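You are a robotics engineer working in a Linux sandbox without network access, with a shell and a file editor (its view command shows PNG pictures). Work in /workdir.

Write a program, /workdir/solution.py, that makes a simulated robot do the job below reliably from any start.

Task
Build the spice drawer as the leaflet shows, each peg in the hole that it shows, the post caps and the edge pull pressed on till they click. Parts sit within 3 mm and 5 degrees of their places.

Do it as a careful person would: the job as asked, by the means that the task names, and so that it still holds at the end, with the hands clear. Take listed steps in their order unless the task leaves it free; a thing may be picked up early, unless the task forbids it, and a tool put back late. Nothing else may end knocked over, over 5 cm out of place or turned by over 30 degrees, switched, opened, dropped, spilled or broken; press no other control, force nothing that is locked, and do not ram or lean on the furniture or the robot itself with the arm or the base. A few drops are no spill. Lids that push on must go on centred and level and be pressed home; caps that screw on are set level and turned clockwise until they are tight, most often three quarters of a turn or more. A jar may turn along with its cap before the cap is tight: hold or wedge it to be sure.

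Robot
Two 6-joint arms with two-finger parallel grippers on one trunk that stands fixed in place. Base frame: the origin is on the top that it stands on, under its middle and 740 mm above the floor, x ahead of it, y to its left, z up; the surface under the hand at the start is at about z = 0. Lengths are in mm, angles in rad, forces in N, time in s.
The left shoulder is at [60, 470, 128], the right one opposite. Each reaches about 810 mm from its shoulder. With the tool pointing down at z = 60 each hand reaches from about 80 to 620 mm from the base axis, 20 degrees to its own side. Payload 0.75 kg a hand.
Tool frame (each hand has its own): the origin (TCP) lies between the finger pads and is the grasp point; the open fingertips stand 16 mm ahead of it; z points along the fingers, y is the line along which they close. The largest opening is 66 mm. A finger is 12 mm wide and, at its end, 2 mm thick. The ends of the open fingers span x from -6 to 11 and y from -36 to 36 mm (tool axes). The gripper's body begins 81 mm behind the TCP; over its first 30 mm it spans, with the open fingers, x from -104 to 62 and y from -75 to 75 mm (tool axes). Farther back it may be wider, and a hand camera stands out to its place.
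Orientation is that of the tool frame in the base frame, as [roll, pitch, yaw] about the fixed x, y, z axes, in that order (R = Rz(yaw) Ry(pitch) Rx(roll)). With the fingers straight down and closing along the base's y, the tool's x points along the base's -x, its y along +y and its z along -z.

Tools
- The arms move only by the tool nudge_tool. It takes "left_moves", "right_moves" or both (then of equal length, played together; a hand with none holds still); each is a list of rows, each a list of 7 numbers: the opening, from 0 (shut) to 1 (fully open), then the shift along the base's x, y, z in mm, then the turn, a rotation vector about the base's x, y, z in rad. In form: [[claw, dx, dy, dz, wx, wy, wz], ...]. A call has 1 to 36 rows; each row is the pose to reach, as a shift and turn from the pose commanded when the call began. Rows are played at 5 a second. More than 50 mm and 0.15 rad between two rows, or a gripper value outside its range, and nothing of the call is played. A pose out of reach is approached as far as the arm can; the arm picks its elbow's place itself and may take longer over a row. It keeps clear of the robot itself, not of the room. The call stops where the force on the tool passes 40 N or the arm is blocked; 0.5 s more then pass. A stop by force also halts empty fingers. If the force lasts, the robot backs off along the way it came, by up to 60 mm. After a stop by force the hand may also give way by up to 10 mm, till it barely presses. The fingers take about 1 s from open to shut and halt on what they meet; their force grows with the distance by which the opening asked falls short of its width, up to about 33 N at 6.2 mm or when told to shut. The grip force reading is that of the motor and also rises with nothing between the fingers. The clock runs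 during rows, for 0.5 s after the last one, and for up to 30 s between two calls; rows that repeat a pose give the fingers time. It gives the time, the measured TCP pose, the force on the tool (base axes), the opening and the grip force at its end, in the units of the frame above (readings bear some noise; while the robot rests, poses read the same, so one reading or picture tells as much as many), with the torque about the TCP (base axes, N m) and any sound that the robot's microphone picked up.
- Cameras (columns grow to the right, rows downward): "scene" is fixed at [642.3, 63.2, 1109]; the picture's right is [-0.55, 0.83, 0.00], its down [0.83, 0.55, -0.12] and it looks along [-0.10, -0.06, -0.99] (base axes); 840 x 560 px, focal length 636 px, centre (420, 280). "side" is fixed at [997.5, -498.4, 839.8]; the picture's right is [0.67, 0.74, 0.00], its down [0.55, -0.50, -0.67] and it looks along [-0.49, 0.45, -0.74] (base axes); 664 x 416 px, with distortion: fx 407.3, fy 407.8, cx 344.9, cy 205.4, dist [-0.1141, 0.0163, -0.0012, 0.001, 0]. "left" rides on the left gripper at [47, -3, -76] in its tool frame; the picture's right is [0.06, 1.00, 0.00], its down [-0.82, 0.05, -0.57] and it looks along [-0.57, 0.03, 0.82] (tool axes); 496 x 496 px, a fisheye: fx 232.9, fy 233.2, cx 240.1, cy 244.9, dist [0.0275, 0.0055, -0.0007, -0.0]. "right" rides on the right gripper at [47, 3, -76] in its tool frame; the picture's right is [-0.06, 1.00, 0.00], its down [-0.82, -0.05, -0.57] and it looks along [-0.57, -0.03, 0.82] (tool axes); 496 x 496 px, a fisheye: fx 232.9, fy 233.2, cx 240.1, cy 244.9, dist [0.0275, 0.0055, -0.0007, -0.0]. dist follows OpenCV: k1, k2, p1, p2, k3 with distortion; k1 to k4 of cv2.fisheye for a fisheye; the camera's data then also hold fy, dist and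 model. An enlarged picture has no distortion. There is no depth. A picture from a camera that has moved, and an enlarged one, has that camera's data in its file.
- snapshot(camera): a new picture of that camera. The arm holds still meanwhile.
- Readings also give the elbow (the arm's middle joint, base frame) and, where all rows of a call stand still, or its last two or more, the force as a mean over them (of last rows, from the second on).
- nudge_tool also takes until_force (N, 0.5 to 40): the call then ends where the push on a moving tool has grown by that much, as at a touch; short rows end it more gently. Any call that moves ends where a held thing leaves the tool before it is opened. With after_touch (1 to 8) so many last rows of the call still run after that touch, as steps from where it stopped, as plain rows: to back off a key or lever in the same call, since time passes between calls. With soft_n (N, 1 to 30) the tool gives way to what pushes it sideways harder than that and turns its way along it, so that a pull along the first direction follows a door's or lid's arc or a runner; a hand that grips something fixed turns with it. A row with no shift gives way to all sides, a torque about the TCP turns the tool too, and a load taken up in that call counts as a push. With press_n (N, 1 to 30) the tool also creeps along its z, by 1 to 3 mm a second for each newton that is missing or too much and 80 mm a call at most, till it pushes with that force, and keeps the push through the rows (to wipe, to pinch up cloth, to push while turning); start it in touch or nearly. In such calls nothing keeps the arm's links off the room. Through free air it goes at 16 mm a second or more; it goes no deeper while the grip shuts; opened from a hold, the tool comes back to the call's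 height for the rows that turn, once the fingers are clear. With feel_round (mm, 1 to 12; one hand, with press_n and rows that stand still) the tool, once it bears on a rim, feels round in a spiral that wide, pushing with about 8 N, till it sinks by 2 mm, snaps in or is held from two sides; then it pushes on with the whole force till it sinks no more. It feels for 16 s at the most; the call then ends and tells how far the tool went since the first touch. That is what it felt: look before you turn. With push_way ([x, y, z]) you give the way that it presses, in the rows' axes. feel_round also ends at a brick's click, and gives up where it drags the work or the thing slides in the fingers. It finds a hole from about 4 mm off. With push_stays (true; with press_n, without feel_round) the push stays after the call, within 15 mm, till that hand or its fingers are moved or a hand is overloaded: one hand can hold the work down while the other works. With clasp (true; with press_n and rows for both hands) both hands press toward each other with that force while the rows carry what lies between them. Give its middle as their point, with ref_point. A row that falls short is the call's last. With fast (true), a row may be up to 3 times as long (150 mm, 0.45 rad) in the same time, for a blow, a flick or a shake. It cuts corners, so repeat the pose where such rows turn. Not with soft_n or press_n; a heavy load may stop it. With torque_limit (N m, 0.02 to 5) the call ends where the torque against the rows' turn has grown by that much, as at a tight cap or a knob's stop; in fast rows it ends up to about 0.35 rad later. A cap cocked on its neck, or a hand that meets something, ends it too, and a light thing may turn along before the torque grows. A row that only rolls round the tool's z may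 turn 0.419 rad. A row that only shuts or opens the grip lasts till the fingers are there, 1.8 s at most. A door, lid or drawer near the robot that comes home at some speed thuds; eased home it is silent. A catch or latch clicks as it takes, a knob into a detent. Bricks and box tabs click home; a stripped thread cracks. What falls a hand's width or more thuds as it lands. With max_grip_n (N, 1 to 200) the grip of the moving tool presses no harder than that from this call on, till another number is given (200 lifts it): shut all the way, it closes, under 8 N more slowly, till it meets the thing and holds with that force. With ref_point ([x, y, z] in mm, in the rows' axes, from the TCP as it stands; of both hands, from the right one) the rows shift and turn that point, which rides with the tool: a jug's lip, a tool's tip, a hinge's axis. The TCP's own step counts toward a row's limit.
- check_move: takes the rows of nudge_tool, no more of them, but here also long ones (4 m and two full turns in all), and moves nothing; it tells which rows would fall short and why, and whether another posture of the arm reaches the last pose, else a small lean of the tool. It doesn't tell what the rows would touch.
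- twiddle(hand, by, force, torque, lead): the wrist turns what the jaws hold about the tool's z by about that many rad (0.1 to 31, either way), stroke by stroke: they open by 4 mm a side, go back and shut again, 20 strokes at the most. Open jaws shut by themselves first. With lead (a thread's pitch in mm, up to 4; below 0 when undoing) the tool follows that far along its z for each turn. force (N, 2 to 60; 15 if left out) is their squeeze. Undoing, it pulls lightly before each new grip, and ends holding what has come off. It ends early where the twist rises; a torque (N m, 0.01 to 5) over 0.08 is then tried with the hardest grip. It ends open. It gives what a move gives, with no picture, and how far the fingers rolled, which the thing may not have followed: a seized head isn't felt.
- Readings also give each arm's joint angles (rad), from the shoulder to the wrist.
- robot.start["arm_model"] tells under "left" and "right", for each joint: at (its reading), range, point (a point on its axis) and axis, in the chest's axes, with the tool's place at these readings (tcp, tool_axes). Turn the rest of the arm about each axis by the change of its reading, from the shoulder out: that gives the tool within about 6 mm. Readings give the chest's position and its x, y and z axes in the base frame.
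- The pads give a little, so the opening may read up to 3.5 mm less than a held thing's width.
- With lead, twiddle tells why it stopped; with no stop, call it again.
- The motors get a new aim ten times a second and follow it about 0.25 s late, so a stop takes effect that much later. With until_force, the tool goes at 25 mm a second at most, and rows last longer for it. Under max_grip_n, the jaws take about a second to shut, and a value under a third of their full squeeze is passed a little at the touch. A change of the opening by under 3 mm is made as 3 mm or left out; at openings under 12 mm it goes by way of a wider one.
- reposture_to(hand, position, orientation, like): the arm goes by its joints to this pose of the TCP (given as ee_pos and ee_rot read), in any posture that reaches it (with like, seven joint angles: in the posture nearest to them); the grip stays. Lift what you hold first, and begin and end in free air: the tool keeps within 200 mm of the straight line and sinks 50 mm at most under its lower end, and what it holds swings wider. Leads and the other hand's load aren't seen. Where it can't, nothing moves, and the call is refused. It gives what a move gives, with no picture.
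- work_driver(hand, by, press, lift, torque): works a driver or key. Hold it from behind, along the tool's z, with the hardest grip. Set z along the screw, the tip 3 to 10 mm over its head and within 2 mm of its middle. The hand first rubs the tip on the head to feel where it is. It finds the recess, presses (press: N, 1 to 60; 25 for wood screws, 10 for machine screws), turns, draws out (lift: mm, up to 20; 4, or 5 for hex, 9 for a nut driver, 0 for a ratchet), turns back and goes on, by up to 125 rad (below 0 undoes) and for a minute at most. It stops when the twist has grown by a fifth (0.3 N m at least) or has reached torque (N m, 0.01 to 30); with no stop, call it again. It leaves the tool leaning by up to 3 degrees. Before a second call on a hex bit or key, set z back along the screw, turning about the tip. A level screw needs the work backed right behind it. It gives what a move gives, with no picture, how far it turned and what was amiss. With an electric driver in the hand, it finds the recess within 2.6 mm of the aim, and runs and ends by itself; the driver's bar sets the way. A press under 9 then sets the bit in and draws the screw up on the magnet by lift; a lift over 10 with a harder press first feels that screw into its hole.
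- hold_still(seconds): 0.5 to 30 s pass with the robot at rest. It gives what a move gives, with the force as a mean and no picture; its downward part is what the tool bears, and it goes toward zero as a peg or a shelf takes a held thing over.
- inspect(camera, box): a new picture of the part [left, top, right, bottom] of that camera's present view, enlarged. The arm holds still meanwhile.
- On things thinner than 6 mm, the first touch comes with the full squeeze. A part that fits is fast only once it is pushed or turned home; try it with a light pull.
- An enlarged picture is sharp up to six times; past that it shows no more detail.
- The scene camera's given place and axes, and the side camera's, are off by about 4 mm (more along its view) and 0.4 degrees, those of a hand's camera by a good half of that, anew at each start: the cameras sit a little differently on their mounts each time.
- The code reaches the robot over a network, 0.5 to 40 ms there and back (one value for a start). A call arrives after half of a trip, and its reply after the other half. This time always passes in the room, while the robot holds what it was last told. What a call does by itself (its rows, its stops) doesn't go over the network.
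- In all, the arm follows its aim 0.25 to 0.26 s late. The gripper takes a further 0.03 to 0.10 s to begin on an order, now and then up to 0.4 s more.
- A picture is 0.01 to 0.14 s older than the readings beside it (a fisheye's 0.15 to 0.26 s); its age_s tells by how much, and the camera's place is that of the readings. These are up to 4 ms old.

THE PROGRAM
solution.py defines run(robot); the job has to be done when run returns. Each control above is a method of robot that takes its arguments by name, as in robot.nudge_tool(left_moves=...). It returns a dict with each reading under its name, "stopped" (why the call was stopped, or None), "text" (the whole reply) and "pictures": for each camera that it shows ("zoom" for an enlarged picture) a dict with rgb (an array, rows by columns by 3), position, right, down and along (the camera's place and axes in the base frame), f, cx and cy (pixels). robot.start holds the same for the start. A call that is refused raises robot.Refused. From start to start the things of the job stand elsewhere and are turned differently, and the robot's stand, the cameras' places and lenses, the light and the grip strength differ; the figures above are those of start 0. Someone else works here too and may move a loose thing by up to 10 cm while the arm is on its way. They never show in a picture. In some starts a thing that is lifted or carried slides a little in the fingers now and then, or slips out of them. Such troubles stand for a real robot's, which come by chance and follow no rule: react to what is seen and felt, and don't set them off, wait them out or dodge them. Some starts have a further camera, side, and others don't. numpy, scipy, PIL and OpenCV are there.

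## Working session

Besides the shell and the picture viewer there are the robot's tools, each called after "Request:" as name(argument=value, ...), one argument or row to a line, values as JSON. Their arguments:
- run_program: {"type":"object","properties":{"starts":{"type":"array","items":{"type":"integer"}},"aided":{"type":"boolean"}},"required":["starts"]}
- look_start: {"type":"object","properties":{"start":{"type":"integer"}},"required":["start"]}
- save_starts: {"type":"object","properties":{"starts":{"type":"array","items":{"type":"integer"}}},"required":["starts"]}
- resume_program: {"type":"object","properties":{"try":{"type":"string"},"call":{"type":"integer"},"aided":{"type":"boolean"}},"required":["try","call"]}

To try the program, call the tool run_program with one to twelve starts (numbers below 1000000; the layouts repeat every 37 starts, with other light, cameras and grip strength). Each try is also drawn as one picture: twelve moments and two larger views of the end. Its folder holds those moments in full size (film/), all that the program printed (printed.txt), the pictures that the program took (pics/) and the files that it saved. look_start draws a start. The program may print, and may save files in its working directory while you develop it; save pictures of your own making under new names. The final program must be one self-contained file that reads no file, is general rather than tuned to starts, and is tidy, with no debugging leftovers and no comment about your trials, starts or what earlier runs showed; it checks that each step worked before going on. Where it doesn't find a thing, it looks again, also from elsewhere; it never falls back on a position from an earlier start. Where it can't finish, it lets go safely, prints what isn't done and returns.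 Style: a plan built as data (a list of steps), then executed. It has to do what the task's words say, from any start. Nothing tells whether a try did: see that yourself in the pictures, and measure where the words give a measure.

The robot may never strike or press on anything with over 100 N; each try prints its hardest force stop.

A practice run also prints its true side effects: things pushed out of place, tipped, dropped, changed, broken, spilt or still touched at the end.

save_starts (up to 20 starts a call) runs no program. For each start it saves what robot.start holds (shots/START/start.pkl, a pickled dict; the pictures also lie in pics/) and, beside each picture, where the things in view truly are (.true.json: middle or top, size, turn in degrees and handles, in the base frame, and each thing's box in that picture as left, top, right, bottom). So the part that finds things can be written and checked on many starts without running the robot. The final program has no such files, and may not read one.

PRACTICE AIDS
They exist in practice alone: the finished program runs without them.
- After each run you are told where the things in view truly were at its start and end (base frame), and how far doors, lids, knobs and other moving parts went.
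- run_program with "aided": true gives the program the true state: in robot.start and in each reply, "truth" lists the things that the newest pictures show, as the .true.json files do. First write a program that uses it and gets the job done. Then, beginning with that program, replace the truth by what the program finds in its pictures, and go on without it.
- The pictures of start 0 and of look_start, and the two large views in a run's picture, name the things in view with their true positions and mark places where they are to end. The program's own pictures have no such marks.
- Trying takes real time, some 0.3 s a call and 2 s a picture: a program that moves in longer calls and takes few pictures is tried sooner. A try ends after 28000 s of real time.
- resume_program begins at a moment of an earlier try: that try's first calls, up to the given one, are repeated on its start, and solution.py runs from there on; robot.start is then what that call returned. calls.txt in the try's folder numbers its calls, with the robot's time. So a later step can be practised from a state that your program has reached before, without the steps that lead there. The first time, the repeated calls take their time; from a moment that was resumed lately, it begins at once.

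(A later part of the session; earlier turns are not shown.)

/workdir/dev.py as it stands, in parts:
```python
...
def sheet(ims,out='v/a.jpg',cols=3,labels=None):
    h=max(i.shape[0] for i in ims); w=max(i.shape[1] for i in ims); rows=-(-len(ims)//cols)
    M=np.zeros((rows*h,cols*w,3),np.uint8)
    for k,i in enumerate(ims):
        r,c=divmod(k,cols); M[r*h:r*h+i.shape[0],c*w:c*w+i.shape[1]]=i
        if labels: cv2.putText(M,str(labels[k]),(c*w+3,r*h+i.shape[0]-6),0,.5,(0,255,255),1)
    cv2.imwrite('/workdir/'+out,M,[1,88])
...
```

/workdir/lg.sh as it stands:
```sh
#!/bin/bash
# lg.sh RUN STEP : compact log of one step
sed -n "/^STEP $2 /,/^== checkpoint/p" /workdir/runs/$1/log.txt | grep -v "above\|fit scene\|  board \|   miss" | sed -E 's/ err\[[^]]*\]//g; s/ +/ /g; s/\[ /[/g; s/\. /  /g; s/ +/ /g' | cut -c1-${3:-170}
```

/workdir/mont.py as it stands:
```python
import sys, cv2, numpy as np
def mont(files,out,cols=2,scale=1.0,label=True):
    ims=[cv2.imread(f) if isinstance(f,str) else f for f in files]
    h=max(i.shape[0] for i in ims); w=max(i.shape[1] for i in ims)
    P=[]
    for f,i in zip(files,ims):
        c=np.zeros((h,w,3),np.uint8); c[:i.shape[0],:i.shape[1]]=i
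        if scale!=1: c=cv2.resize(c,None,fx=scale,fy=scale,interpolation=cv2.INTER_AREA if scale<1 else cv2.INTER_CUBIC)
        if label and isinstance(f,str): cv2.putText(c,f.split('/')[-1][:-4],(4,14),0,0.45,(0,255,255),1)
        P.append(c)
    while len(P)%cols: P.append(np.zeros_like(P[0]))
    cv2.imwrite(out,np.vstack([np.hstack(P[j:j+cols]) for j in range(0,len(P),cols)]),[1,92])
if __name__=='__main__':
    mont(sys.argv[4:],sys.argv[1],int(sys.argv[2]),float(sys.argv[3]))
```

View /workdir/v/a.jpg

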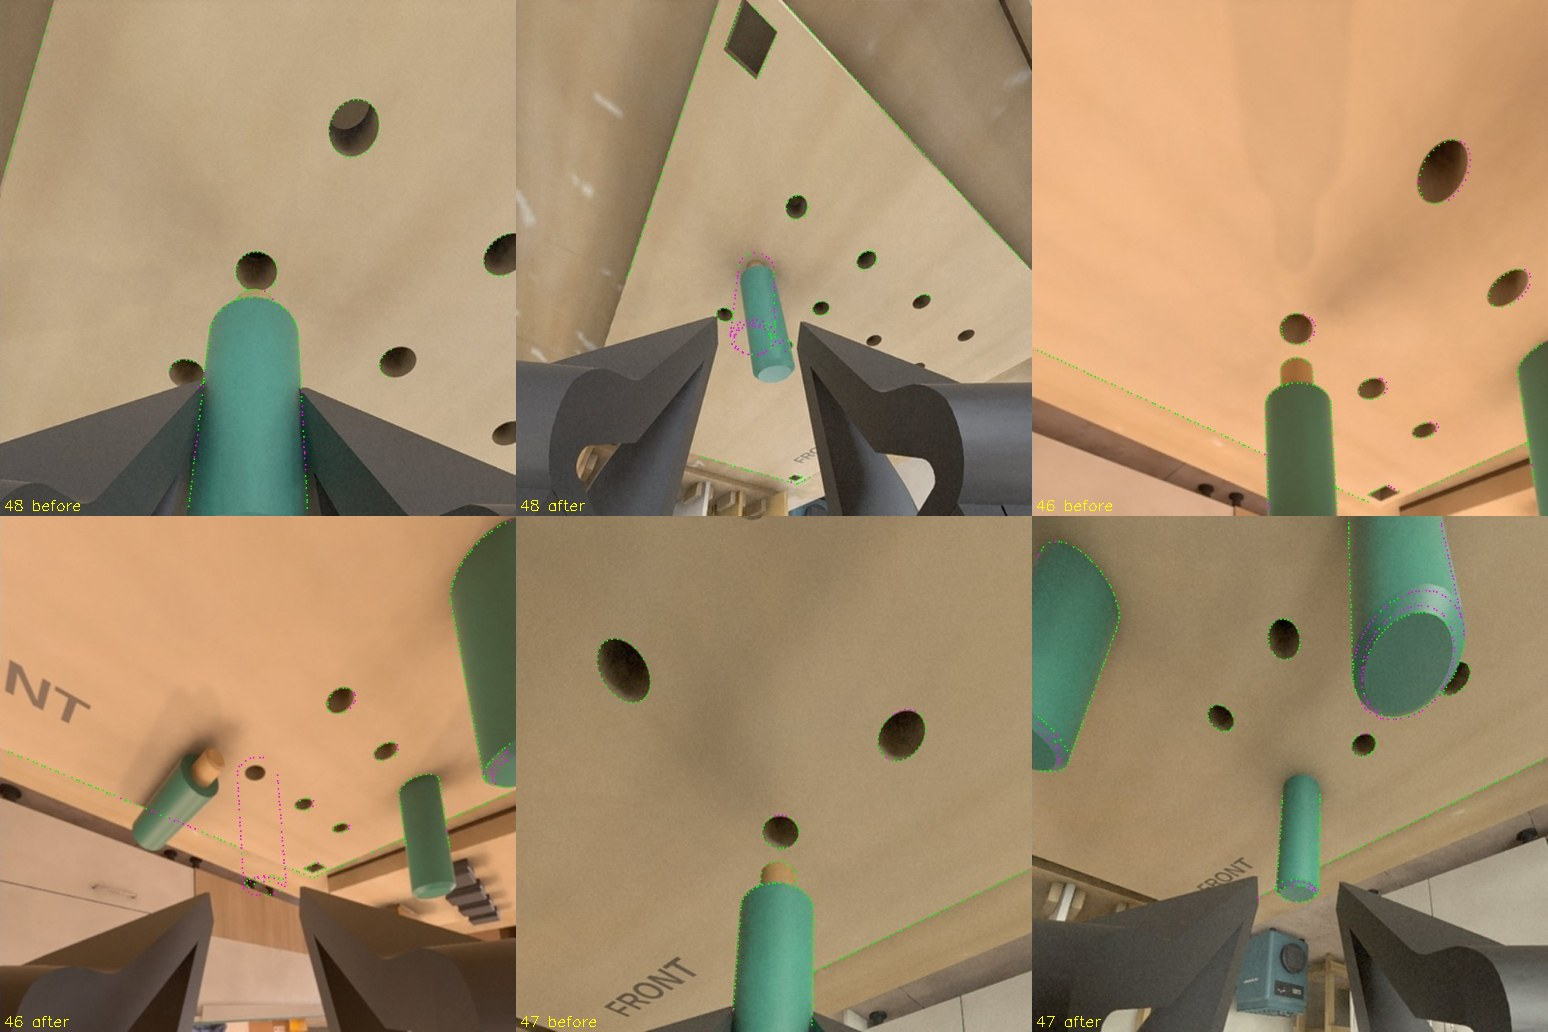

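```bash
cd /workdir && ./lg.sh 035_start47 4 | sed -n 8,24p; ./lg.sh 035_start48 8 220; ./lg.sh 035_start48 9 200| head -42
```

```text
 #62 hand right post 0.80/391 [-0.8 -0.2 1 -0.8 0.1 0.1]
 #63 hand right post 0.80/421 [0.1 0.3 -0.2 0.2 -0 0.3]
 closed r 21.1 off [1.5 0 -0.3 -0.3 0.1 0.2] F 31.7
 #64 hand right drawer 0.92/200 post 0.76/502 [0.6 -0.3 -0.5 -0.1 -0.2 0.1] cam [0.2 1.2 -1.4 -0 0 0.2]
 look [-0.4 1 61 ] tilt [0.2 -0.5 0.3] F [-1.5 -1 1 ] call 223
 #65 hand right drawer 0.88/227 post 0.76/494 [0.4 -0 -0.1 0.1 0.6 0 ] cam [-0.3 1.5 -2 -0.1 0.1 0 ]
 look [-1.6 -0.4 29.3] tilt [-0.1 0.3 -0 ] F [0.3 1 0 ] call 226
 near [-1.5 0.2 16.8] tilt [0 0.3 -0 ] F [-2.4 0.3 3.6] call 227
 rub [-1.3 -0.3 10.2] tilt [-0.1 0.3 -0 ] F [1.7 1 1.4] call 228
 home [-0.9 -0.3 3.2] tilt [-0.3 -0.4 -0.1] F [-2.9 -0.6 11.5] call 229
TROUBLE the post didn't go home call 229
 route 0.2 [249 -489.2 265.6] [('r', array([-4.7, 0.4, 77.2]), 'h-0 p0.92 r0')]
 #70 hand right drawer 0.93/208 post 0.74/509 [-0 0 -0.4 -0.2 0.6 -0 ] cam [0 1.5 -1.7 -0.1 0.1 0.2]
 look [-3.7 1.1 60.6] tilt [0 0.7 0.2] F [-0.1 0 0.5] call 240
 #71 hand right drawer 0.90/210 post 0.74/506 [0.2 -0 0.3 0.1 0.5 0.1] cam [0.2 1.5 -1.6 -0.2 0.1 -0 ]
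 look [-3.4 1.6 29.2] tilt [-0.1 0.7 0.4] F [-0.8 -0.6 0 ] call 243
 near [0.2 -0.4 17.6] tilt [-0.1 -0 -0.1] F [0.1 -0.1 1 ] call 244
STEP 8 the drawer within reach
 stance [-29.2 -10.4 0 -0 -0 -12.2] 4.7 room 10.0 as is 31.0
 pinch left 0.3 [0 148 -10.] [0 -3.9 -9.2]
 pinch right 1.6 [-55 -148 -10.] [0 1 -10.]
 #94 hand left drawer 0.86/2 cam [1.4 -1.3 -0.5 -0.2 0.1 0.2]
 #95 hand right drawer 0.55/133 cam [1.1 1.9 -0.2 0.2 0.1 0.4]
 tips [array([0.9, 143.9, -11.4]), array([-55.3, -146.1, -11.5])] [array([-3.3, 6.1, 0.3]), array([-6 , -6.5, 1.2])] [array([0., 0., 0.]), array([0., 0., 0.])]
 tips [array([1.3, 143.9, -11.4]), array([-55.3, -146.4, -11.5])] [array([-2.1, 10.7, 0.2]), array([-7.8, -13.7, 2.7])] [array([0., 0., 0.]), array([0., 0., 0.])]
 tips [array([3 , 144 , -13.1]), array([-55.4, -146.7, -11.4])] [array([-2.3, 14.8, 0.4]), array([-6.4, -15.3, 5.3])] [array([0., 0., 0.]), array([0., 0., 0.])]
 tips [array([0.9, 145 , -15.1]), array([-50 , -146.6, -10.4])] [array([-4.6, 16.4, -0.3]), array([7.4, -8.8, -1.7])] [array([0., 0., 0.]), array([0., 0., 0.])]
 slid 0.2 [2.4 1 0 -0 -0 1.1]
 tips [array([2.3, 145.8, -14.9]), array([-52.8, -146.2, -10.4])] [array([-3.4, 16.3, -1.1]), array([4.6, -9.7, 0.4])] [array([0.3, -0.4, 0 ]), array([-1.7, -0.6, 0 ])]
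 slid 0.5 [1.8 1.2 0 0 -0 0.4]
 tips [array([3 , 146.8, -15.1]), array([-54.5, -146 , -10.2])] [array([-2.5, 19 , -0.1]), array([4.1, -8.2, 1.8])] [array([0.3, -0.5, 0 ]), array([-2.7, -1.1, 0 ])]
 slid 0.8 [1.3 1.6 0 0 -0 -0.1]
 tips [array([2.9, 146.8, -14.9]), array([-55.4, -146.5, -10.3])] [array([-0.6, 18.2, -2.2]), array([3.7, -10.1, 2.6])] [array([0 , -0.6, 0 ]), array([-3.3, -1.7, 0 ])]
 slid 1 [0.8 1.3 0 0 -0 -0.2]
 believed [0.8 1.3 0 0 0 -0.2]
 seen [12.4 3.6 0 0 -0 2.2]
== checkpoint 09 call 371 robot time 589.5 real 697 cpu 72
STEP 9 the ribbed side panel at (0, -128) on the drawer bottom
 route 0.1 [471.1 -378.3 9 ] [('r', array([-2.3, 0 , 55.5]), 'h0 p0.39 r1')]
 #102 hand right drawer 0.27/70 ribbed 0.80/583 [4.8 -0.1 0.1 -0.2 0 0.1] cam [2.7 -1.1 -2.9 0.6 0.2 0.5]
 ribs ribbed side panel [31.4 -0.5]
 #103 hand right drawer 0.71/73 ribbed 0.83/675 [-0.3 -0.3 0.1 0.1 -0 0 ] cam [0.5 -1.3 -1.4 -0.9 -0.3 -0.2]
 closed r 5.4 off [-0.1 -0.4 1 0.1 0.1 -0.2] F 33.3
 #104 hand right ribbed 0.86/430 [0.1 -0.1 1.5 -0.5 0.3 -0 ]
 #105 hand right drawer 0.95/130 ribbed 0.83/364 [-0.2 -0 0.4 0.1 -0.2 0.1] cam [-0.5 0.4 0 -0 0.2 0.3]
 look [-1.7 -2.2 122.4] tilt [-0.7 0.6 -0.2] F [0.9 1.2 -2 ] call 389
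 #106 hand right drawer 0.93/86 ribbed 0.86/297 [0.3 -0.1 0 -0.1 0.1 0 ] cam [-0.6 0.5 -0.5 -0 -0 0.2]
 look [1.6 0.9 92.6] tilt [0 -2.9 -0.2] F [3.9 2.8 -1 ] call 392
 near [1.2 1.2 82.8] tilt [-0 -2.7 0 ] F [-0.5 0.6 -0.2] call 393
 rub [0.9 0.3 74.6] tilt [-0.5 -2.4 0 ] F [0.9 -0.3 0 ] call 394
 #107 hand right drawer 0.92/103 ribbed 0.87/300 [0.5 0.1 1.2 0.1 -0 -0 ] cam [-1.7 1.4 -0.7 0.1 0.4 0.3]
 look [-3.8 1.1 76.1] tilt [-0.5 -2.5 -0.4] F [4.3 2.8 -0.3] call 397
 near2 [-4 -0.4 85.2] tilt [-0.5 -2.5 -0.4] F [4.3 2.8 -0.3] call 397
 rub [-4.6 -1 77.3] tilt [-0.3 -1.3 -0.1] F [0.3 0.6 0.2] call 398
 rub [-4.3 -1.5 75.6] tilt [-0.4 -1.2 -0.2] F [0.7 -0.1 0.1] call 399
 #108 hand right drawer 0.93/108 ribbed 0.89/295 [0.2 0.1 1 -0 0.1 -0 ] cam [0 0.3 0.4 -0 0.1 0 ]
 look [-1.5 -0.2 71.7] tilt [-0.3 -0.4 0.1] F [-2.8 -1.4 -0.5] call 402
 home [-0.7 -0.2 2.5] tilt [-0.4 0.1 -0.1] F [-5.4 -1.4 14 ] call 403
 #109 hand right drawer 0.84/212 ribbed 0.86/397 [0.2 0.1 2 0.2 1.1 -0.2] cam [-0.1 -0.7 0.2 0.1 -0.3 -0.1]
 look [1.2 0.7 1.8] tilt [-0.3 -1.2 -0.3] F [-5.4 -1.4 14 ] call 405
TROUBLE the ribbed side panel didn't go home call 405
 route 0.0 [324.4 -494.8 276.5] [('r', array([-1.4, 0.1, 50.4]), 'h-0 p0.37 r1')]
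 #114 hand right drawer 0.95/128 ribbed 0.70/363 [-0.7 0.3 -2 -0.2 -0.6 0.2] cam [-1.1 0.4 -0.3 -0.1 0.2 0.4]
 look [0.3 0 123.4] tilt [-0 0.6 -0.2] F [-2.8 -2.8 -2.6] call 417
 #115 hand right drawer 0.93/88 ribbed 0.85/246 [-0.4 0 -1 -0.1 -0.4 0.2] cam [-2.1 1.1 -1.1 0 0.4 0.3]
 look [1.9 1.5 93.6] tilt [-0.4 -2.3 0.1] F [3.7 3 -0.1] call 420
 near [1.8 1.4 83.6] tilt [0.1 -2.9 0.1] F [3.3 3.3 -1 ] call 421
 rub [0.3 -0.5 77.2] tilt [0 -2.7 0.1] F [0.7 1.1 -0.3] call 422
 rub [0.9 -1.5 73.9] tilt [-0.8 -2.2 -0.2] F [-3.2 -3.2 -1.6] call 423
 #116 hand right drawer 0.88/107 ribbed 0.86/257 [0 0 -0.3 0.1 -0.5 0 ] cam [-0.2 0.2 0.9 0.3 -0.1 -0.2]
 look [-2.5 -0.7 73.4] tilt [0.1 -2.3 0.1] F [3.5 3.4 -1.3] call 426
 near2 [-2.7 -0.4 81.4] tilt [0.1 -2.3 0.1] F [3.5 3.4 -1.3] call 426
 rub [-5.1 -1 75.8] tilt [-0.5 -1.3 0.1] F [-1.2 -1.4 -1.4] call 427
 #117 hand right drawer 0.92/112 ribbed 0.88/289 [0.2 0 0.4 0 -0.5 0 ] cam [0.7 -0.2 0.2 -0.1 -0 0 ]
 look [-2.4 -0.6 71.9] tilt [-0.2 0.4 0.1] F [-3.9 -1.8 -1 ] call 430
 home [1.5 0.5 6.5] tilt [-0 -0.5 -0.1] F [-3.7 -1.4 14.8] call 431
 #118 hand right drawer 0.83/111 ribbed 0.84/330 [0.4 0.1 2.1 0.4 0.7 -0.4] cam [0.5 -0.3 0.1 -0 -0.2 -0.2]
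 look [1.8 0.5 7.3] tilt [-0.2 -1.2 -0.3] F [-3.7 -1.4 14.8] call 433
TROUBLE the ribbed side panel didn't go home call 433
```

```bash
cd /workdir && ./lg.sh 035_start47 8 150 | grep -v tips;  ./lg.sh 035_start47 9 150 | tail -22; ./lg.sh 035_start47 10 150 | head -8; ./lg.sh 035_start46 8 150 | grep -v tips; ./lg.sh 035_start46 9 150 | tail -7; ./lg.sh 035_start46 10 170 | head -28
```

```text
STEP 8 the drawer within reach
 stance [-29.1 9.6 0 -0 0 -21.5] 9.5 room 10.0 as is 54.3
 pinch left 0.7 [0 148 -10.] [2.4 -4.2 -8.8]
 pinch right 1.7 [-30 -148 -10.] [0 2 -9.8]
 #118 hand left drawer 0.77/127 cam [1.5 -0.3 -0.5 -0.2 -0.1 -0.2]
 #119 hand right drawer 0.93/268 cam [1.5 0.1 0.3 0.1 -0.3 -0.1]
 slid 0.2 [1.1 -3.6 -0 -0 0 2.3]
 slid 0.5 [4.4 -5.7 0 -0 -0 3.5]
 slid 0.8 [-1.7 -0.1 0 0 -0 -1 ]
 slid 1 [0.2 1.7 0 0 -0 -0 ]
 believed [0.2 1.7 0 0 -0 -0 ]
 seen [9.1 3 0 0 -0 5.2]
== checkpoint 09 call 448 robot time 751.6 real 924 cpu 83
 look [0 -0.3 1.7] tilt [-0.3 -0.4 -0.2] F [-2.4 -0.9 9.7] call 486
TROUBLE the ribbed side panel didn't go home call 486
 ribs back panel [-0 10.]
 route 0.0 [323.6 -486.9 275 ] [('r', array([-2.2, -0.1, 51.7]), 'h2 p0.33 r1')]
 #145 hand right drawer 0.95/124 ribbed 0.76/571 [-0 0.1 0.4 0.1 -0.4 -0 ] cam [0 -1.3 0.1 -0.1 -0.1 -0 ]
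 look [0.6 -0.3 124.6] tilt [-0.1 0.6 0 ] F [-2.4 -3 -2.3] call 507
 #146 hand right drawer 0.93/89 ribbed 0.79/635 [0.5 -0 -1.2 -0.1 0.6 0.1] cam [-0.1 -0.2 -0.2 -0 0.1 -0.1]
 look [2.1 0.5 90.1] tilt [0.2 -3.3 0.2] F [3.2 3.6 -0.3] call 510
 near [0.5 1.3 84 ] tilt [-0.1 -2.8 0 ] F [-0.6 0.2 0.1] call 511
 rub [1.9 -1.2 74.7] tilt [-0.4 -2.8 -0.3] F [-0.9 -1.1 -0.2] call 512
 #147 hand right drawer 0.91/103 ribbed 0.82/478 [-0.2 0 0.4 0 -1.4 -0.3] cam [-0.2 -0.1 0.5 0.1 0.1 0 ]
 look [-3.3 0 72.9] tilt [-0.5 -1.2 -0.3] F [4.4 3.9 -0.4] call 515
 near2 [-3.4 -1.2 77.2] tilt [-0.5 -1.2 -0.3] F [4.4 3.9 -0.4] call 515
 rub [-3.3 -2.3 77.1] tilt [-0.3 -1.5 -0.2] F [3.5 3.8 -1.2] call 516
 rub [-3.8 -3.2 76.2] tilt [-0.3 -1.5 -0.4] F [2.9 2.1 -0.5] call 517
 #148 hand right drawer 0.90/108 ribbed 0.83/447 [-0.2 -0 -0.1 -0 -0.3 0.1] cam [3.9 -1.3 1.7 0.1 -0.7 -0.5]
 look [-1.3 -2.1 68 ] tilt [0.7 -0.3 0.5] F [-2.4 -3 -2.8] call 520
 home [0.7 -1.3 -0.5] tilt [-0.1 -0.1 -0.1] F [0 -0.8 6.7] call 521
 #149 hand right drawer 0.86/218 ribbed 0.86/568 [0.2 0 1.2 0.1 0.3 0 ] cam [-1.8 0.5 -0.5 0.1 0.4 0.1]
 look [0.5 -0.4 0.8] tilt [-0.6 -0.4 -0.1] F [0 -0.8 6.7] call 523
 #150 hand right drawer 0.83/296 ribbed 0.88/500 [0.6 0.2 1.8 -0.1 -0.3 -0.1] cam [-1.2 -0.2 -1.3 -0.4 0.3 0.2]
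== checkpoint 10 call 529 robot time 892.0 real 1160 cpu 129
STEP 10 the plain side panel at (0, 128) on the drawer bottom
 route 2.9 [525.3 -327.7 9.8] [('r', array([-15.7, 0 , 54.8]), 'h-0 p0.65 r1'), ('l', array([27 , -0 , 55.2]), 'h180 p0.52 r1')]
 #152 hand right drawer 0.53/117 plain 0.88/558 [2.5 0.1 0.1 -0.5 0 -0.2] cam [-0.1 0.2 -0.8 0.8 -0.5 0.4]
TROUBLE things aren't where they were call 534
 route 2.9 [525.4 -327.5 9.8] [('r', array([-16.2, 0 , 54.2]), 'h0 p0.79 r1'), ('l', array([27 , -0 , 55.2]), 'h180 p0.52 r1')]
 #157 hand right drawer 0.82/187 rack 0.35/834 plain 0.88/548 [-0.3 0.1 0 -0.3 0 -0 ] cam [0.1 0.8 -1 0 -0.1 0.1]
TROUBLE things aren't where they were call 545
 route 2.9 [525.3 -327.4 9.8] [('r', array([-15.7, 0 , 54.8]), 'h0 p0.65 r1'), ('l', array([27 , 0 , 55.2]), 'h180 p0.52 r1')]
STEP 8 the drawer within reach
 stance [-27.5 25.9 0 -0 0 -21 ] 22.8 room 6.5 as is 77.7
 pinch left 0.7 [0 148 -10.] [2.4 -4.2 -8.8]
 pinch right 1.6 [-30 -148 -10.] [-0.2 1 -10 ]
 #94 hand left drawer 0.92/139 cam [2.3 0 -0.9 -0.5 -0 -0.7]
 #95 hand right drawer 0.64/100 cam [0.1 -1.2 -0.5 -0.2 -0.2 0.3]
 slid 0.2 [2.6 -5.7 0 0 0 3 ]
 slid 0.5 [1.3 -8.6 0 -0 0 3.2]
 slid 0.8 [0.7 -3.1 0 -0 0 1 ]
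 slid 1 [0 1.1 -0 -0 -0 -0 ]
 believed [0 1.1 -0 -0 -0 -0 ]
 seen [6.6 1.9 0 0 -0 3.6]
== checkpoint 09 call 386 robot time 612.5 real 755 cpu 70
 #108 hand right drawer 0.85/99 ribbed 0.80/383 [-0.2 -0 -0.6 -0.1 -0.6 0.1] peg 0.05/54 cam [0.3 -0.8 0.8 0.1 -0.1 -0.1]
 look [0.3 -0.2 70.7] tilt [0 0.1 0.2] F [-3.6 -2.1 -2.1] call 422
 home [0.1 -0.6 0.3] tilt [-0.3 0 -0.3] F [0.4 0.5 8 ] call 423
 #109 hand right drawer 0.78/202 ribbed 0.90/420 [0.2 -0 -0.3 -0 0.4 -0.1] peg 0.31/94 cam [-0.9 0.3 -0.1 0.1 0 -0 ]
 look [0.3 0.3 -0.8] tilt [-0.2 -0.5 -0.3] F [0.4 0.5 8 ] call 425
 #110 hand right drawer 0.79/295 ribbed 0.92/670 [-0 0.1 0.2 -0.2 -0.4 -0.1] cam [0.8 0.1 0.1 -0 0.1 -0.1]
== checkpoint 10 call 431 robot time 683.5 real 869 cpu 80
STEP 10 the plain side panel at (0, 128) on the drawer bottom
 route 2.9 [536.1 -383.9 9 ] [('r', array([-15 , 0 , 55.2]), 'h0 p0.52 r1'), ('l', array([27.7, -0 , 61.8]), 'h180 p0.65 r1')]
 #112 hand right drawer 0.84/78 plain 0.94/567 [-0.2 -0.1 0.1 -0.2 -0 -0.1] cam [0.8 -0.4 -0.5 -0.1 -0.2 0.3]
 #113 hand right drawer 0.88/58 plain 0.79/602 [0.4 0.1 0.1 0 -0 0 ] cam [-0.2 -1.4 -0.9 -0.2 0 -0 ]
 closed r 5.1 off [1.4 0.4 0.2 -0 -0.2 -0.1] F 33.1
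 #114 hand right plain 0.79/317 [0 -0 2.3 0.1 1.3 -0.1]
 #115 hand right plain 0.90/378 [-0.1 -0 1.4 -0.2 0.9 0 ]
 #116 hand left plain 0.94/304 [1.5 2.7 -2.1 -0.2 -0.3 0.3]
 #117 hand left plain 0.73/468 [0.4 0.1 3.1 0.1 0.8 -0 ]
 closed l 5.1 off [-3.5 -0.9 0.6 -0.2 -0.5 0.1] F 33.2
 #118 hand left drawer 0.90/142 plain 0.86/326 [0.1 -0.6 0.6 -0.1 -0.2 0.5] peg 0.30/78 cam [-0.7 -0.1 1.1 -0.1 0.4 0.1]
 look [-2.2 -2.9 127.2] tilt [0.2 0.1 0.5] F [-1.5 3.7 -1.6] call 467
 #119 hand left drawer 0.83/59 plain 0.81/253 [-0 0.1 0.3 -0.1 -0.1 0.1] peg 0.35/42 cam [-1.3 -1.5 -0.8 -0.2 0.1 -0 ]
 look [-1.3 -0.7 93.2] tilt [0 2.1 -0.2] F [2.9 -3.8 -0.4] call 470
 near [-0.6 0.4 82.1] tilt [0.3 2.6 -0.2] F [2.1 -3 -0.1] call 471
 rub [2.3 -0.9 77.5] tilt [-0.2 2.2 0 ] F [-0.4 1.3 -0.5] call 472
 rub [0.6 -0.7 72.2] tilt [-0.8 2.2 -0.3] F [2.5 -4.3 -0.2] call 473
 #120 hand left drawer 0.78/66 plain 0.81/252 [-0 -0 0.3 -0 -0.1 0 ] peg 0.29/50 cam [-0.9 -0.4 1.4 -0.1 0.1 0.1]
 look [2.8 0.2 72 ] tilt [0.1 2.5 0 ] F [3.7 -3.2 -1.1] call 476
 near2 [3 0.2 80.8] tilt [0.1 2.5 0 ] F [3.7 -3.2 -1.1] call 476
 rub [5.7 0.6 73.7] tilt [-0.2 0.9 0.1] F [-3.5 3.5 -1.8] call 477
 #121 hand left drawer 0.84/68 plain 0.81/252 [0.2 -0.1 1 -0.1 -0.5 -0.1] peg 0.26/50 cam [0.6 -0.3 -0.6 -0.1 -0.1 -0 ]
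 look [1.3 -0.3 71.8] tilt [-0.5 -0.1 0.1] F [-3.6 3.8 -2.8] call 480
 home [-1 0.5 6.1] tilt [0.1 0.6 -0.3] F [-2.7 1.1 13.3] call 481
 #122 hand left drawer 0.78/108 plain 0.87/274 [-0.5 0.2 -0.6 0.2 0.8 0.3] peg 0.21/86 cam [-0.5 0.2 -0 0.3 -0.5 -0.2]
 look [-2.8 -0.1 4.1] tilt [-0.2 1.7 0.3] F [-2.7 1.1 13.3] call 483
TROUBLE the plain side panel didn't go home call 483
 route 0.1 [330.8 496.3 254.7] [('l', array([25.5, 0.3, 62.8]), 'h179 p0.67 r1')]
```

```bash
cd /workdir && ./py - <<'E'
import cv2
from dev import sheet
ims=[cv2.imread(f'runs/035_start{s}/seen/{n:03d}.jpg') for s,n in ((46,122),(48,118))]
sheet(ims,cols=1)
E
grep -h "  home\|TROUBLE" runs/035_start4[68]/log.txt | tail -24 | cut -c1-100
```

```text
   home [-10.8   2.2  33.4] tilt [1.1 3.9 0. ] F [-9.6  7.1 23.5] call 628
TROUBLE the plain side panel didn't go home call 630
   home [0.3 2.6 1.2] tilt [-0.1 -0.2 -0. ] F [ 3.6 -4.4  5.2] call 74
   home [-0.4  0.6  0. ] tilt [-0.   0.   0.1] F [0.8 0.3 7.4] call 104
   home [ 0.3 -0.4  0.1] tilt [-0.3 -0.2  0.1] F [-1.2  0.6  8.3] call 134
   home [-1.1  0.2  4. ] tilt [ 0.1 -0.3 -0. ] F [-1.2 -0.4  9.8] call 165
TROUBLE the peg didn't go home call 165
   home [-1.  -0.6  2.6] tilt [ 0.  -0.3 -0. ] F [0.4 1.3 8.6] call 183
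   home [-0.5  1.7 -0.3] tilt [ 0.7  0.2 -0. ] F [ 1.2 -0.6 10.3] call 229
   home [0.1 0.1 0.4] tilt [-0.4 -0.3 -0.1] F [ 0.5 -0.3  9.5] call 259
   home [ 2.  -0.8 -0.3] tilt [ 0.1 -0.2  0. ] F [ 0.5  1.  10.2] call 306
   home [-0.3 -0.5  0.3] tilt [-0.1  0.1 -0. ] F [ 0.6 -2.8 12.3] call 337
   home [-0.7 -0.2  2.5] tilt [-0.4  0.1 -0.1] F [-5.4 -1.4 14. ] call 403
TROUBLE the ribbed side panel didn't go home call 405
   home [1.5 0.5 6.5] tilt [-0.  -0.5 -0.1] F [-3.7 -1.4 14.8] call 431
TROUBLE the ribbed side panel didn't go home call 433
   home [ 0.3 -0.2  6.2] tilt [ 0.2 -0.1  0. ] F [-4.3 -1.  13.1] call 466
TROUBLE the ribbed side panel didn't go home call 468
   home [-1.7  0.7  3.8] tilt [-0.1  0.1 -0.3] F [-6.3 -0.2 15. ] call 493
TROUBLE the ribbed side panel didn't go home call 495
   home [1.4 0.  4.2] tilt [ 0.  -0.2  0.1] F [-3.2 -1.5 12.5] call 525
TROUBLE the ribbed side panel didn't go home call 527
   home [0.5 0.4 5.6] tilt [-0.  -0.6  0.1] F [-5.1 -2.6 15.6] call 556
TROUBLE the ribbed side panel didn't go home call 558
```

View /workdir/v/a.jpg

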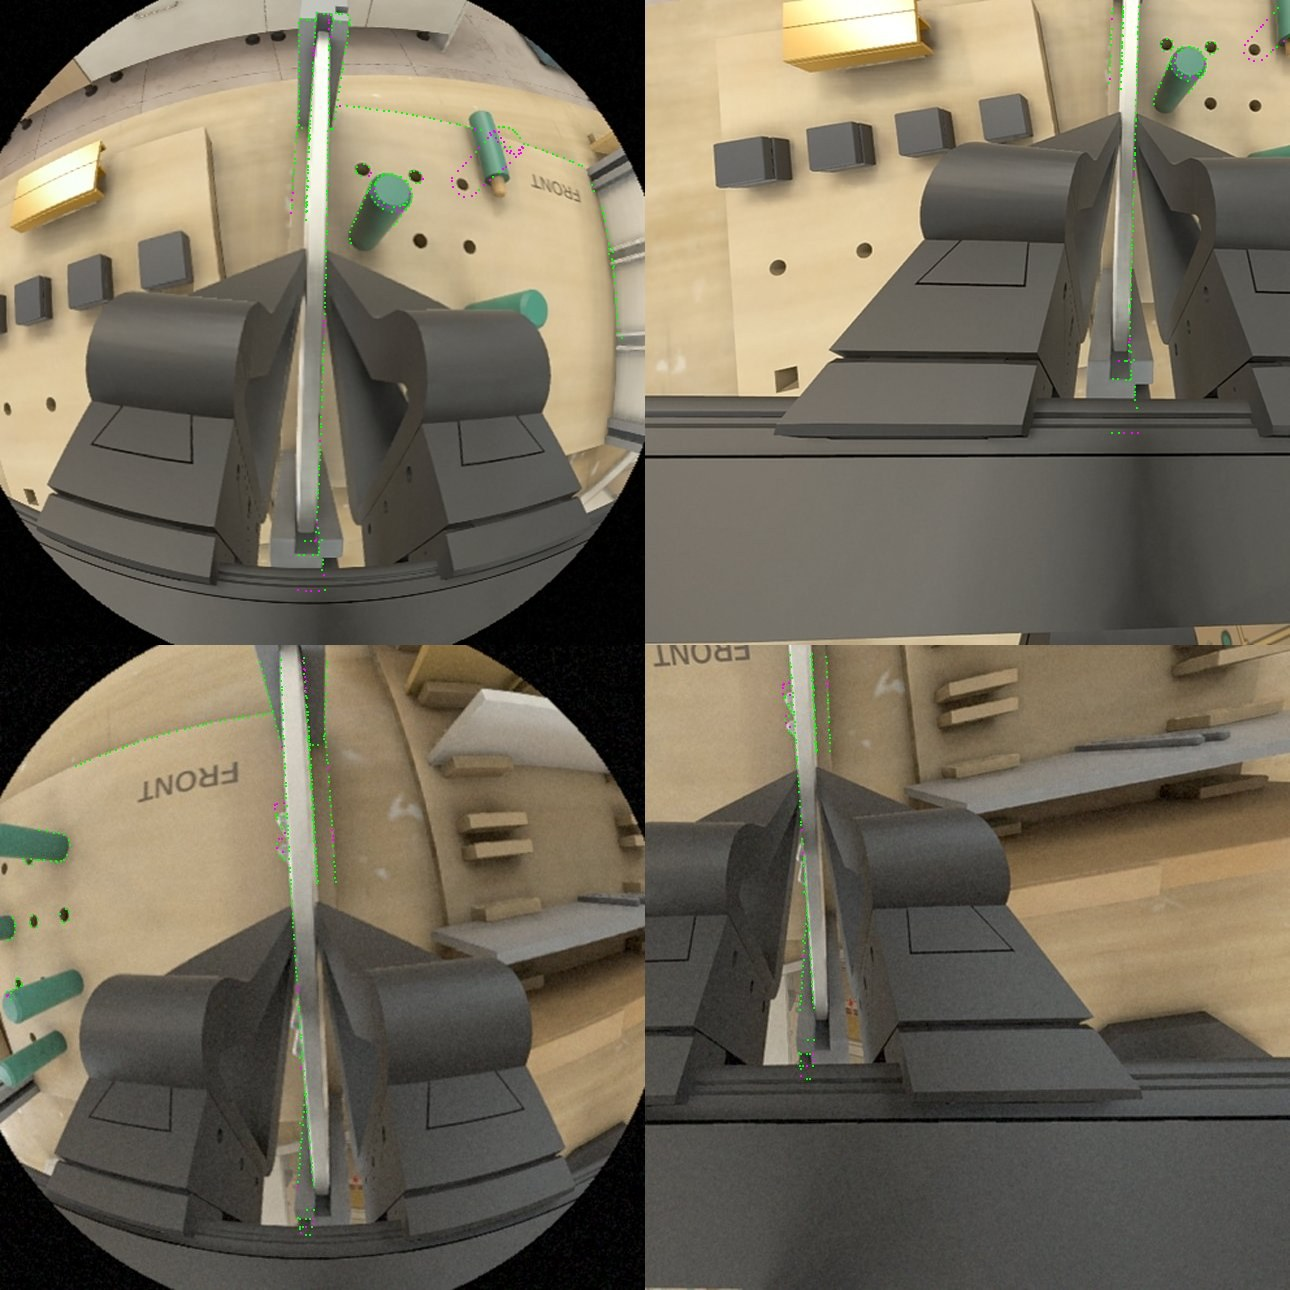

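```bash
cd /workdir && sed -n '/^STEP 8/,/^STEP 10/p' runs/035_start47/log.txt | grep "tips\|above back\|closed\|route\|rack\|miss\|#12[2-5]" | cut -c1-230 | head -22; cat runs/035_start47/printed.txt | tail -12 | cut -c1-200; ls runs/035_start47
```

```text
  tips [array([  0.8, 144.2, -10.9]), array([ -26.6, -149.6,  -11.5])] [array([-3.4,  6.1, -0.6]), array([-3. , -7.4,  1.1])] [array([0., 0., 0.]), array([0., 0., 0.])]
  tips [array([  1.2, 144.2, -11.1]), array([ -24.9, -149.5,  -11.6])] [array([-3.7, 10.2,  2. ]), array([ -1. , -11. ,   0.3])] [array([0., 0., 0.]), array([0., 0., 0.])]
  tips [array([  1.6, 144.4, -11.2]), array([ -21.6, -149.5,  -11.5])] [array([-1.4, 14.4,  2.9]), array([ -1.3, -13.2,   1. ])] [array([0., 0., 0.]), array([0., 0., 0.])]
  tips [array([ -3.4, 141. , -13.1]), array([ -17.8, -154.2,  -15.2])] [array([-3.9, 15.5,  1.6]), array([  5.5, -12.2,  -4.8])] [array([0., 0., 0.]), array([0., 0., 0.])]
  tips [array([ -3.2, 139.2, -14.2]), array([ -11.3, -157.2,  -14.6])] [array([-3.3, 15.7,  0.7]), array([  8.5, -12.4,  -2.3])] [array([ 1.1, -0.2,  0. ]), array([-1.4,  0.3,  0. ])]
  tips [array([  2.1, 145.8, -11.8]), array([ -29.3, -150.8,  -15.8])] [array([-2.2, 15. ,  1.1]), array([  2.3, -12.6,  -1.2])] [array([ 2. , -0.2,  0. ]), array([-3.7,  1. ,  0. ])]
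  tips [array([  1.6, 147.6, -12.2]), array([ -24.8, -149.5,  -15.2])] [array([ 0. , 15.8, -1. ]), array([  0.6, -12.9,  -0.5])] [array([1.7, 0.1, 0. ]), array([-2.7,  1.1,  0. ])]
  #122 fit scene 0.81/1407 [502.6 -23.8  22.    0.   -0.  -18.5]
  #123 fit scene 0.81/1282 [502.6 -23.7  22.    0.   -0.  -18.4]
  #124 fit scene 0.81/1334 [502.6 -23.7  22.    0.   -0.  -18.5]
  #125 fit scene 0.81/1334 [502.6 -23.7  22.    0.   -0.  -18.5]
 route 0.1 [ 479.4 -331.7    9. ] [('r', array([-2.3,  0. , 55.5]), 'h0 p0.39 r1')]
  closed r 5.4 off [ 0.4 -0.8 -0.7  0.1 -0.1 -0. ] F 32.2
  #135 above back 0.27/269 [-0.3 -0.4  0.   0.  -0.  -1.3] err[11.5  2.7 -0. ] plain 0.42/195 [ 0.   0.8  0.  -0.1  0.  -1. ] err[ 7.6 -1.3 -0. ] long 0.51/228 [ 0.5  0.2 -0.  -0.   0.  -1.2] err[ 8.9 -2.  -0. ] short 0.53/134 [-0
 route 0.0 [ 323.6 -486.9  275. ] [('r', array([-2.2, -0.1, 51.7]), 'h2 p0.33 r1')]
Trying again, as the post didn't go home.
Trying again, as the ribbed side panel didn't go home.
Trying again, as things aren't where they were.
Trying again, as things aren't where they were.
Trying again, as things aren't where they were.
Trying again, as things aren't where they were.
Trying again, as things aren't where they were.
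EANING if part.kind in (PEG_KIND, POST_KIND) else STANDING}, cell.fixtures, around((part.T @ grip.G)[:3, 3], 35), [(part, NEARBY)] if look == 0 else ())
  File "solution.py", line 1504, in from_hand
    raise Trouble("things aren't where they were")
<run_path>.Trouble: things aren't where they were

calls.txt
cp_00.pkl
cp_01.pkl
cp_02.pkl
cp_03.pkl
cp_04.pkl
cp_05.pkl
cp_06.pkl
cp_07.pkl
cp_08.pkl
cp_09.pkl
cp_10.pkl
film
film.png
log.txt
misses.pkl
pics
printed.txt
seen
solution.py
```

```bash
cd /workdir && ./lg.sh 035_start47 9 200 | head -14; ./py - <<'E'
import cv2
from dev import sheet
ims=[cv2.imread(f'runs/035_start47/seen/{n:03d}.jpg') for n in (119,122,126,135)]
sheet([ims[0][:,:645],ims[1],ims[2][:,:645],ims[3]],cols=2)
E
```

```text
STEP 9 the ribbed side panel at (0, -128) on the drawer bottom
 route 0.1 [479.4 -331.7 9 ] [('r', array([-2.3, 0 , 55.5]), 'h0 p0.39 r1')]
 #126 hand right drawer 0.73/78 ribbed 0.74/573 [-0.5 0.9 0.1 1.1 -0 0.3] cam [-2.4 -2.5 -1.3 0 -1.2 1.1]
 ribs ribbed side panel [60.1 9.5]
 #127 hand right drawer 0.71/78 ribbed 0.81/644 [0 0 0.1 -0.1 -0 -0.2] cam [0.5 -0.6 0.5 -0.1 -0.3 0.2]
 closed r 5.4 off [0.4 -0.8 -0.7 0.1 -0.1 -0 ] F 32.2
 #128 hand right ribbed 0.83/487 [-0.5 0 1.9 0.1 0.9 0 ]
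 #129 hand right drawer 0.95/116 ribbed 0.74/395 [-0.1 -0.1 0.1 0.1 0.1 -0 ] cam [0.4 -1.4 0.7 0 -0.1 -0.2]
 look [1.6 1.1 124.2] tilt [0.2 0 -0.2] F [-2.1 -4 -2.3] call 465
 #130 hand right drawer 0.91/88 ribbed 0.80/440 [0.2 -0.1 -0.1 0 0.2 0 ] cam [-1.1 0.5 -0.9 -0.1 0.2 0.3]
 look [1.5 -0.3 92.2] tilt [-0.4 -2.7 -0.1] F [2.7 3.8 -0.7] call 468
 near [1.2 -0.6 85 ] tilt [-0.1 -2.7 -0.1] F [3 1.8 -1.1] call 469
 rub [0.9 -1 80.3] tilt [-0.1 -2.7 0.1] F [1 0.6 0.1] call 470
 rub [1 -1.7 74.8] tilt [-0.8 -2.4 -0.3] F [-1.8 -2.9 -1.1] call 471
```

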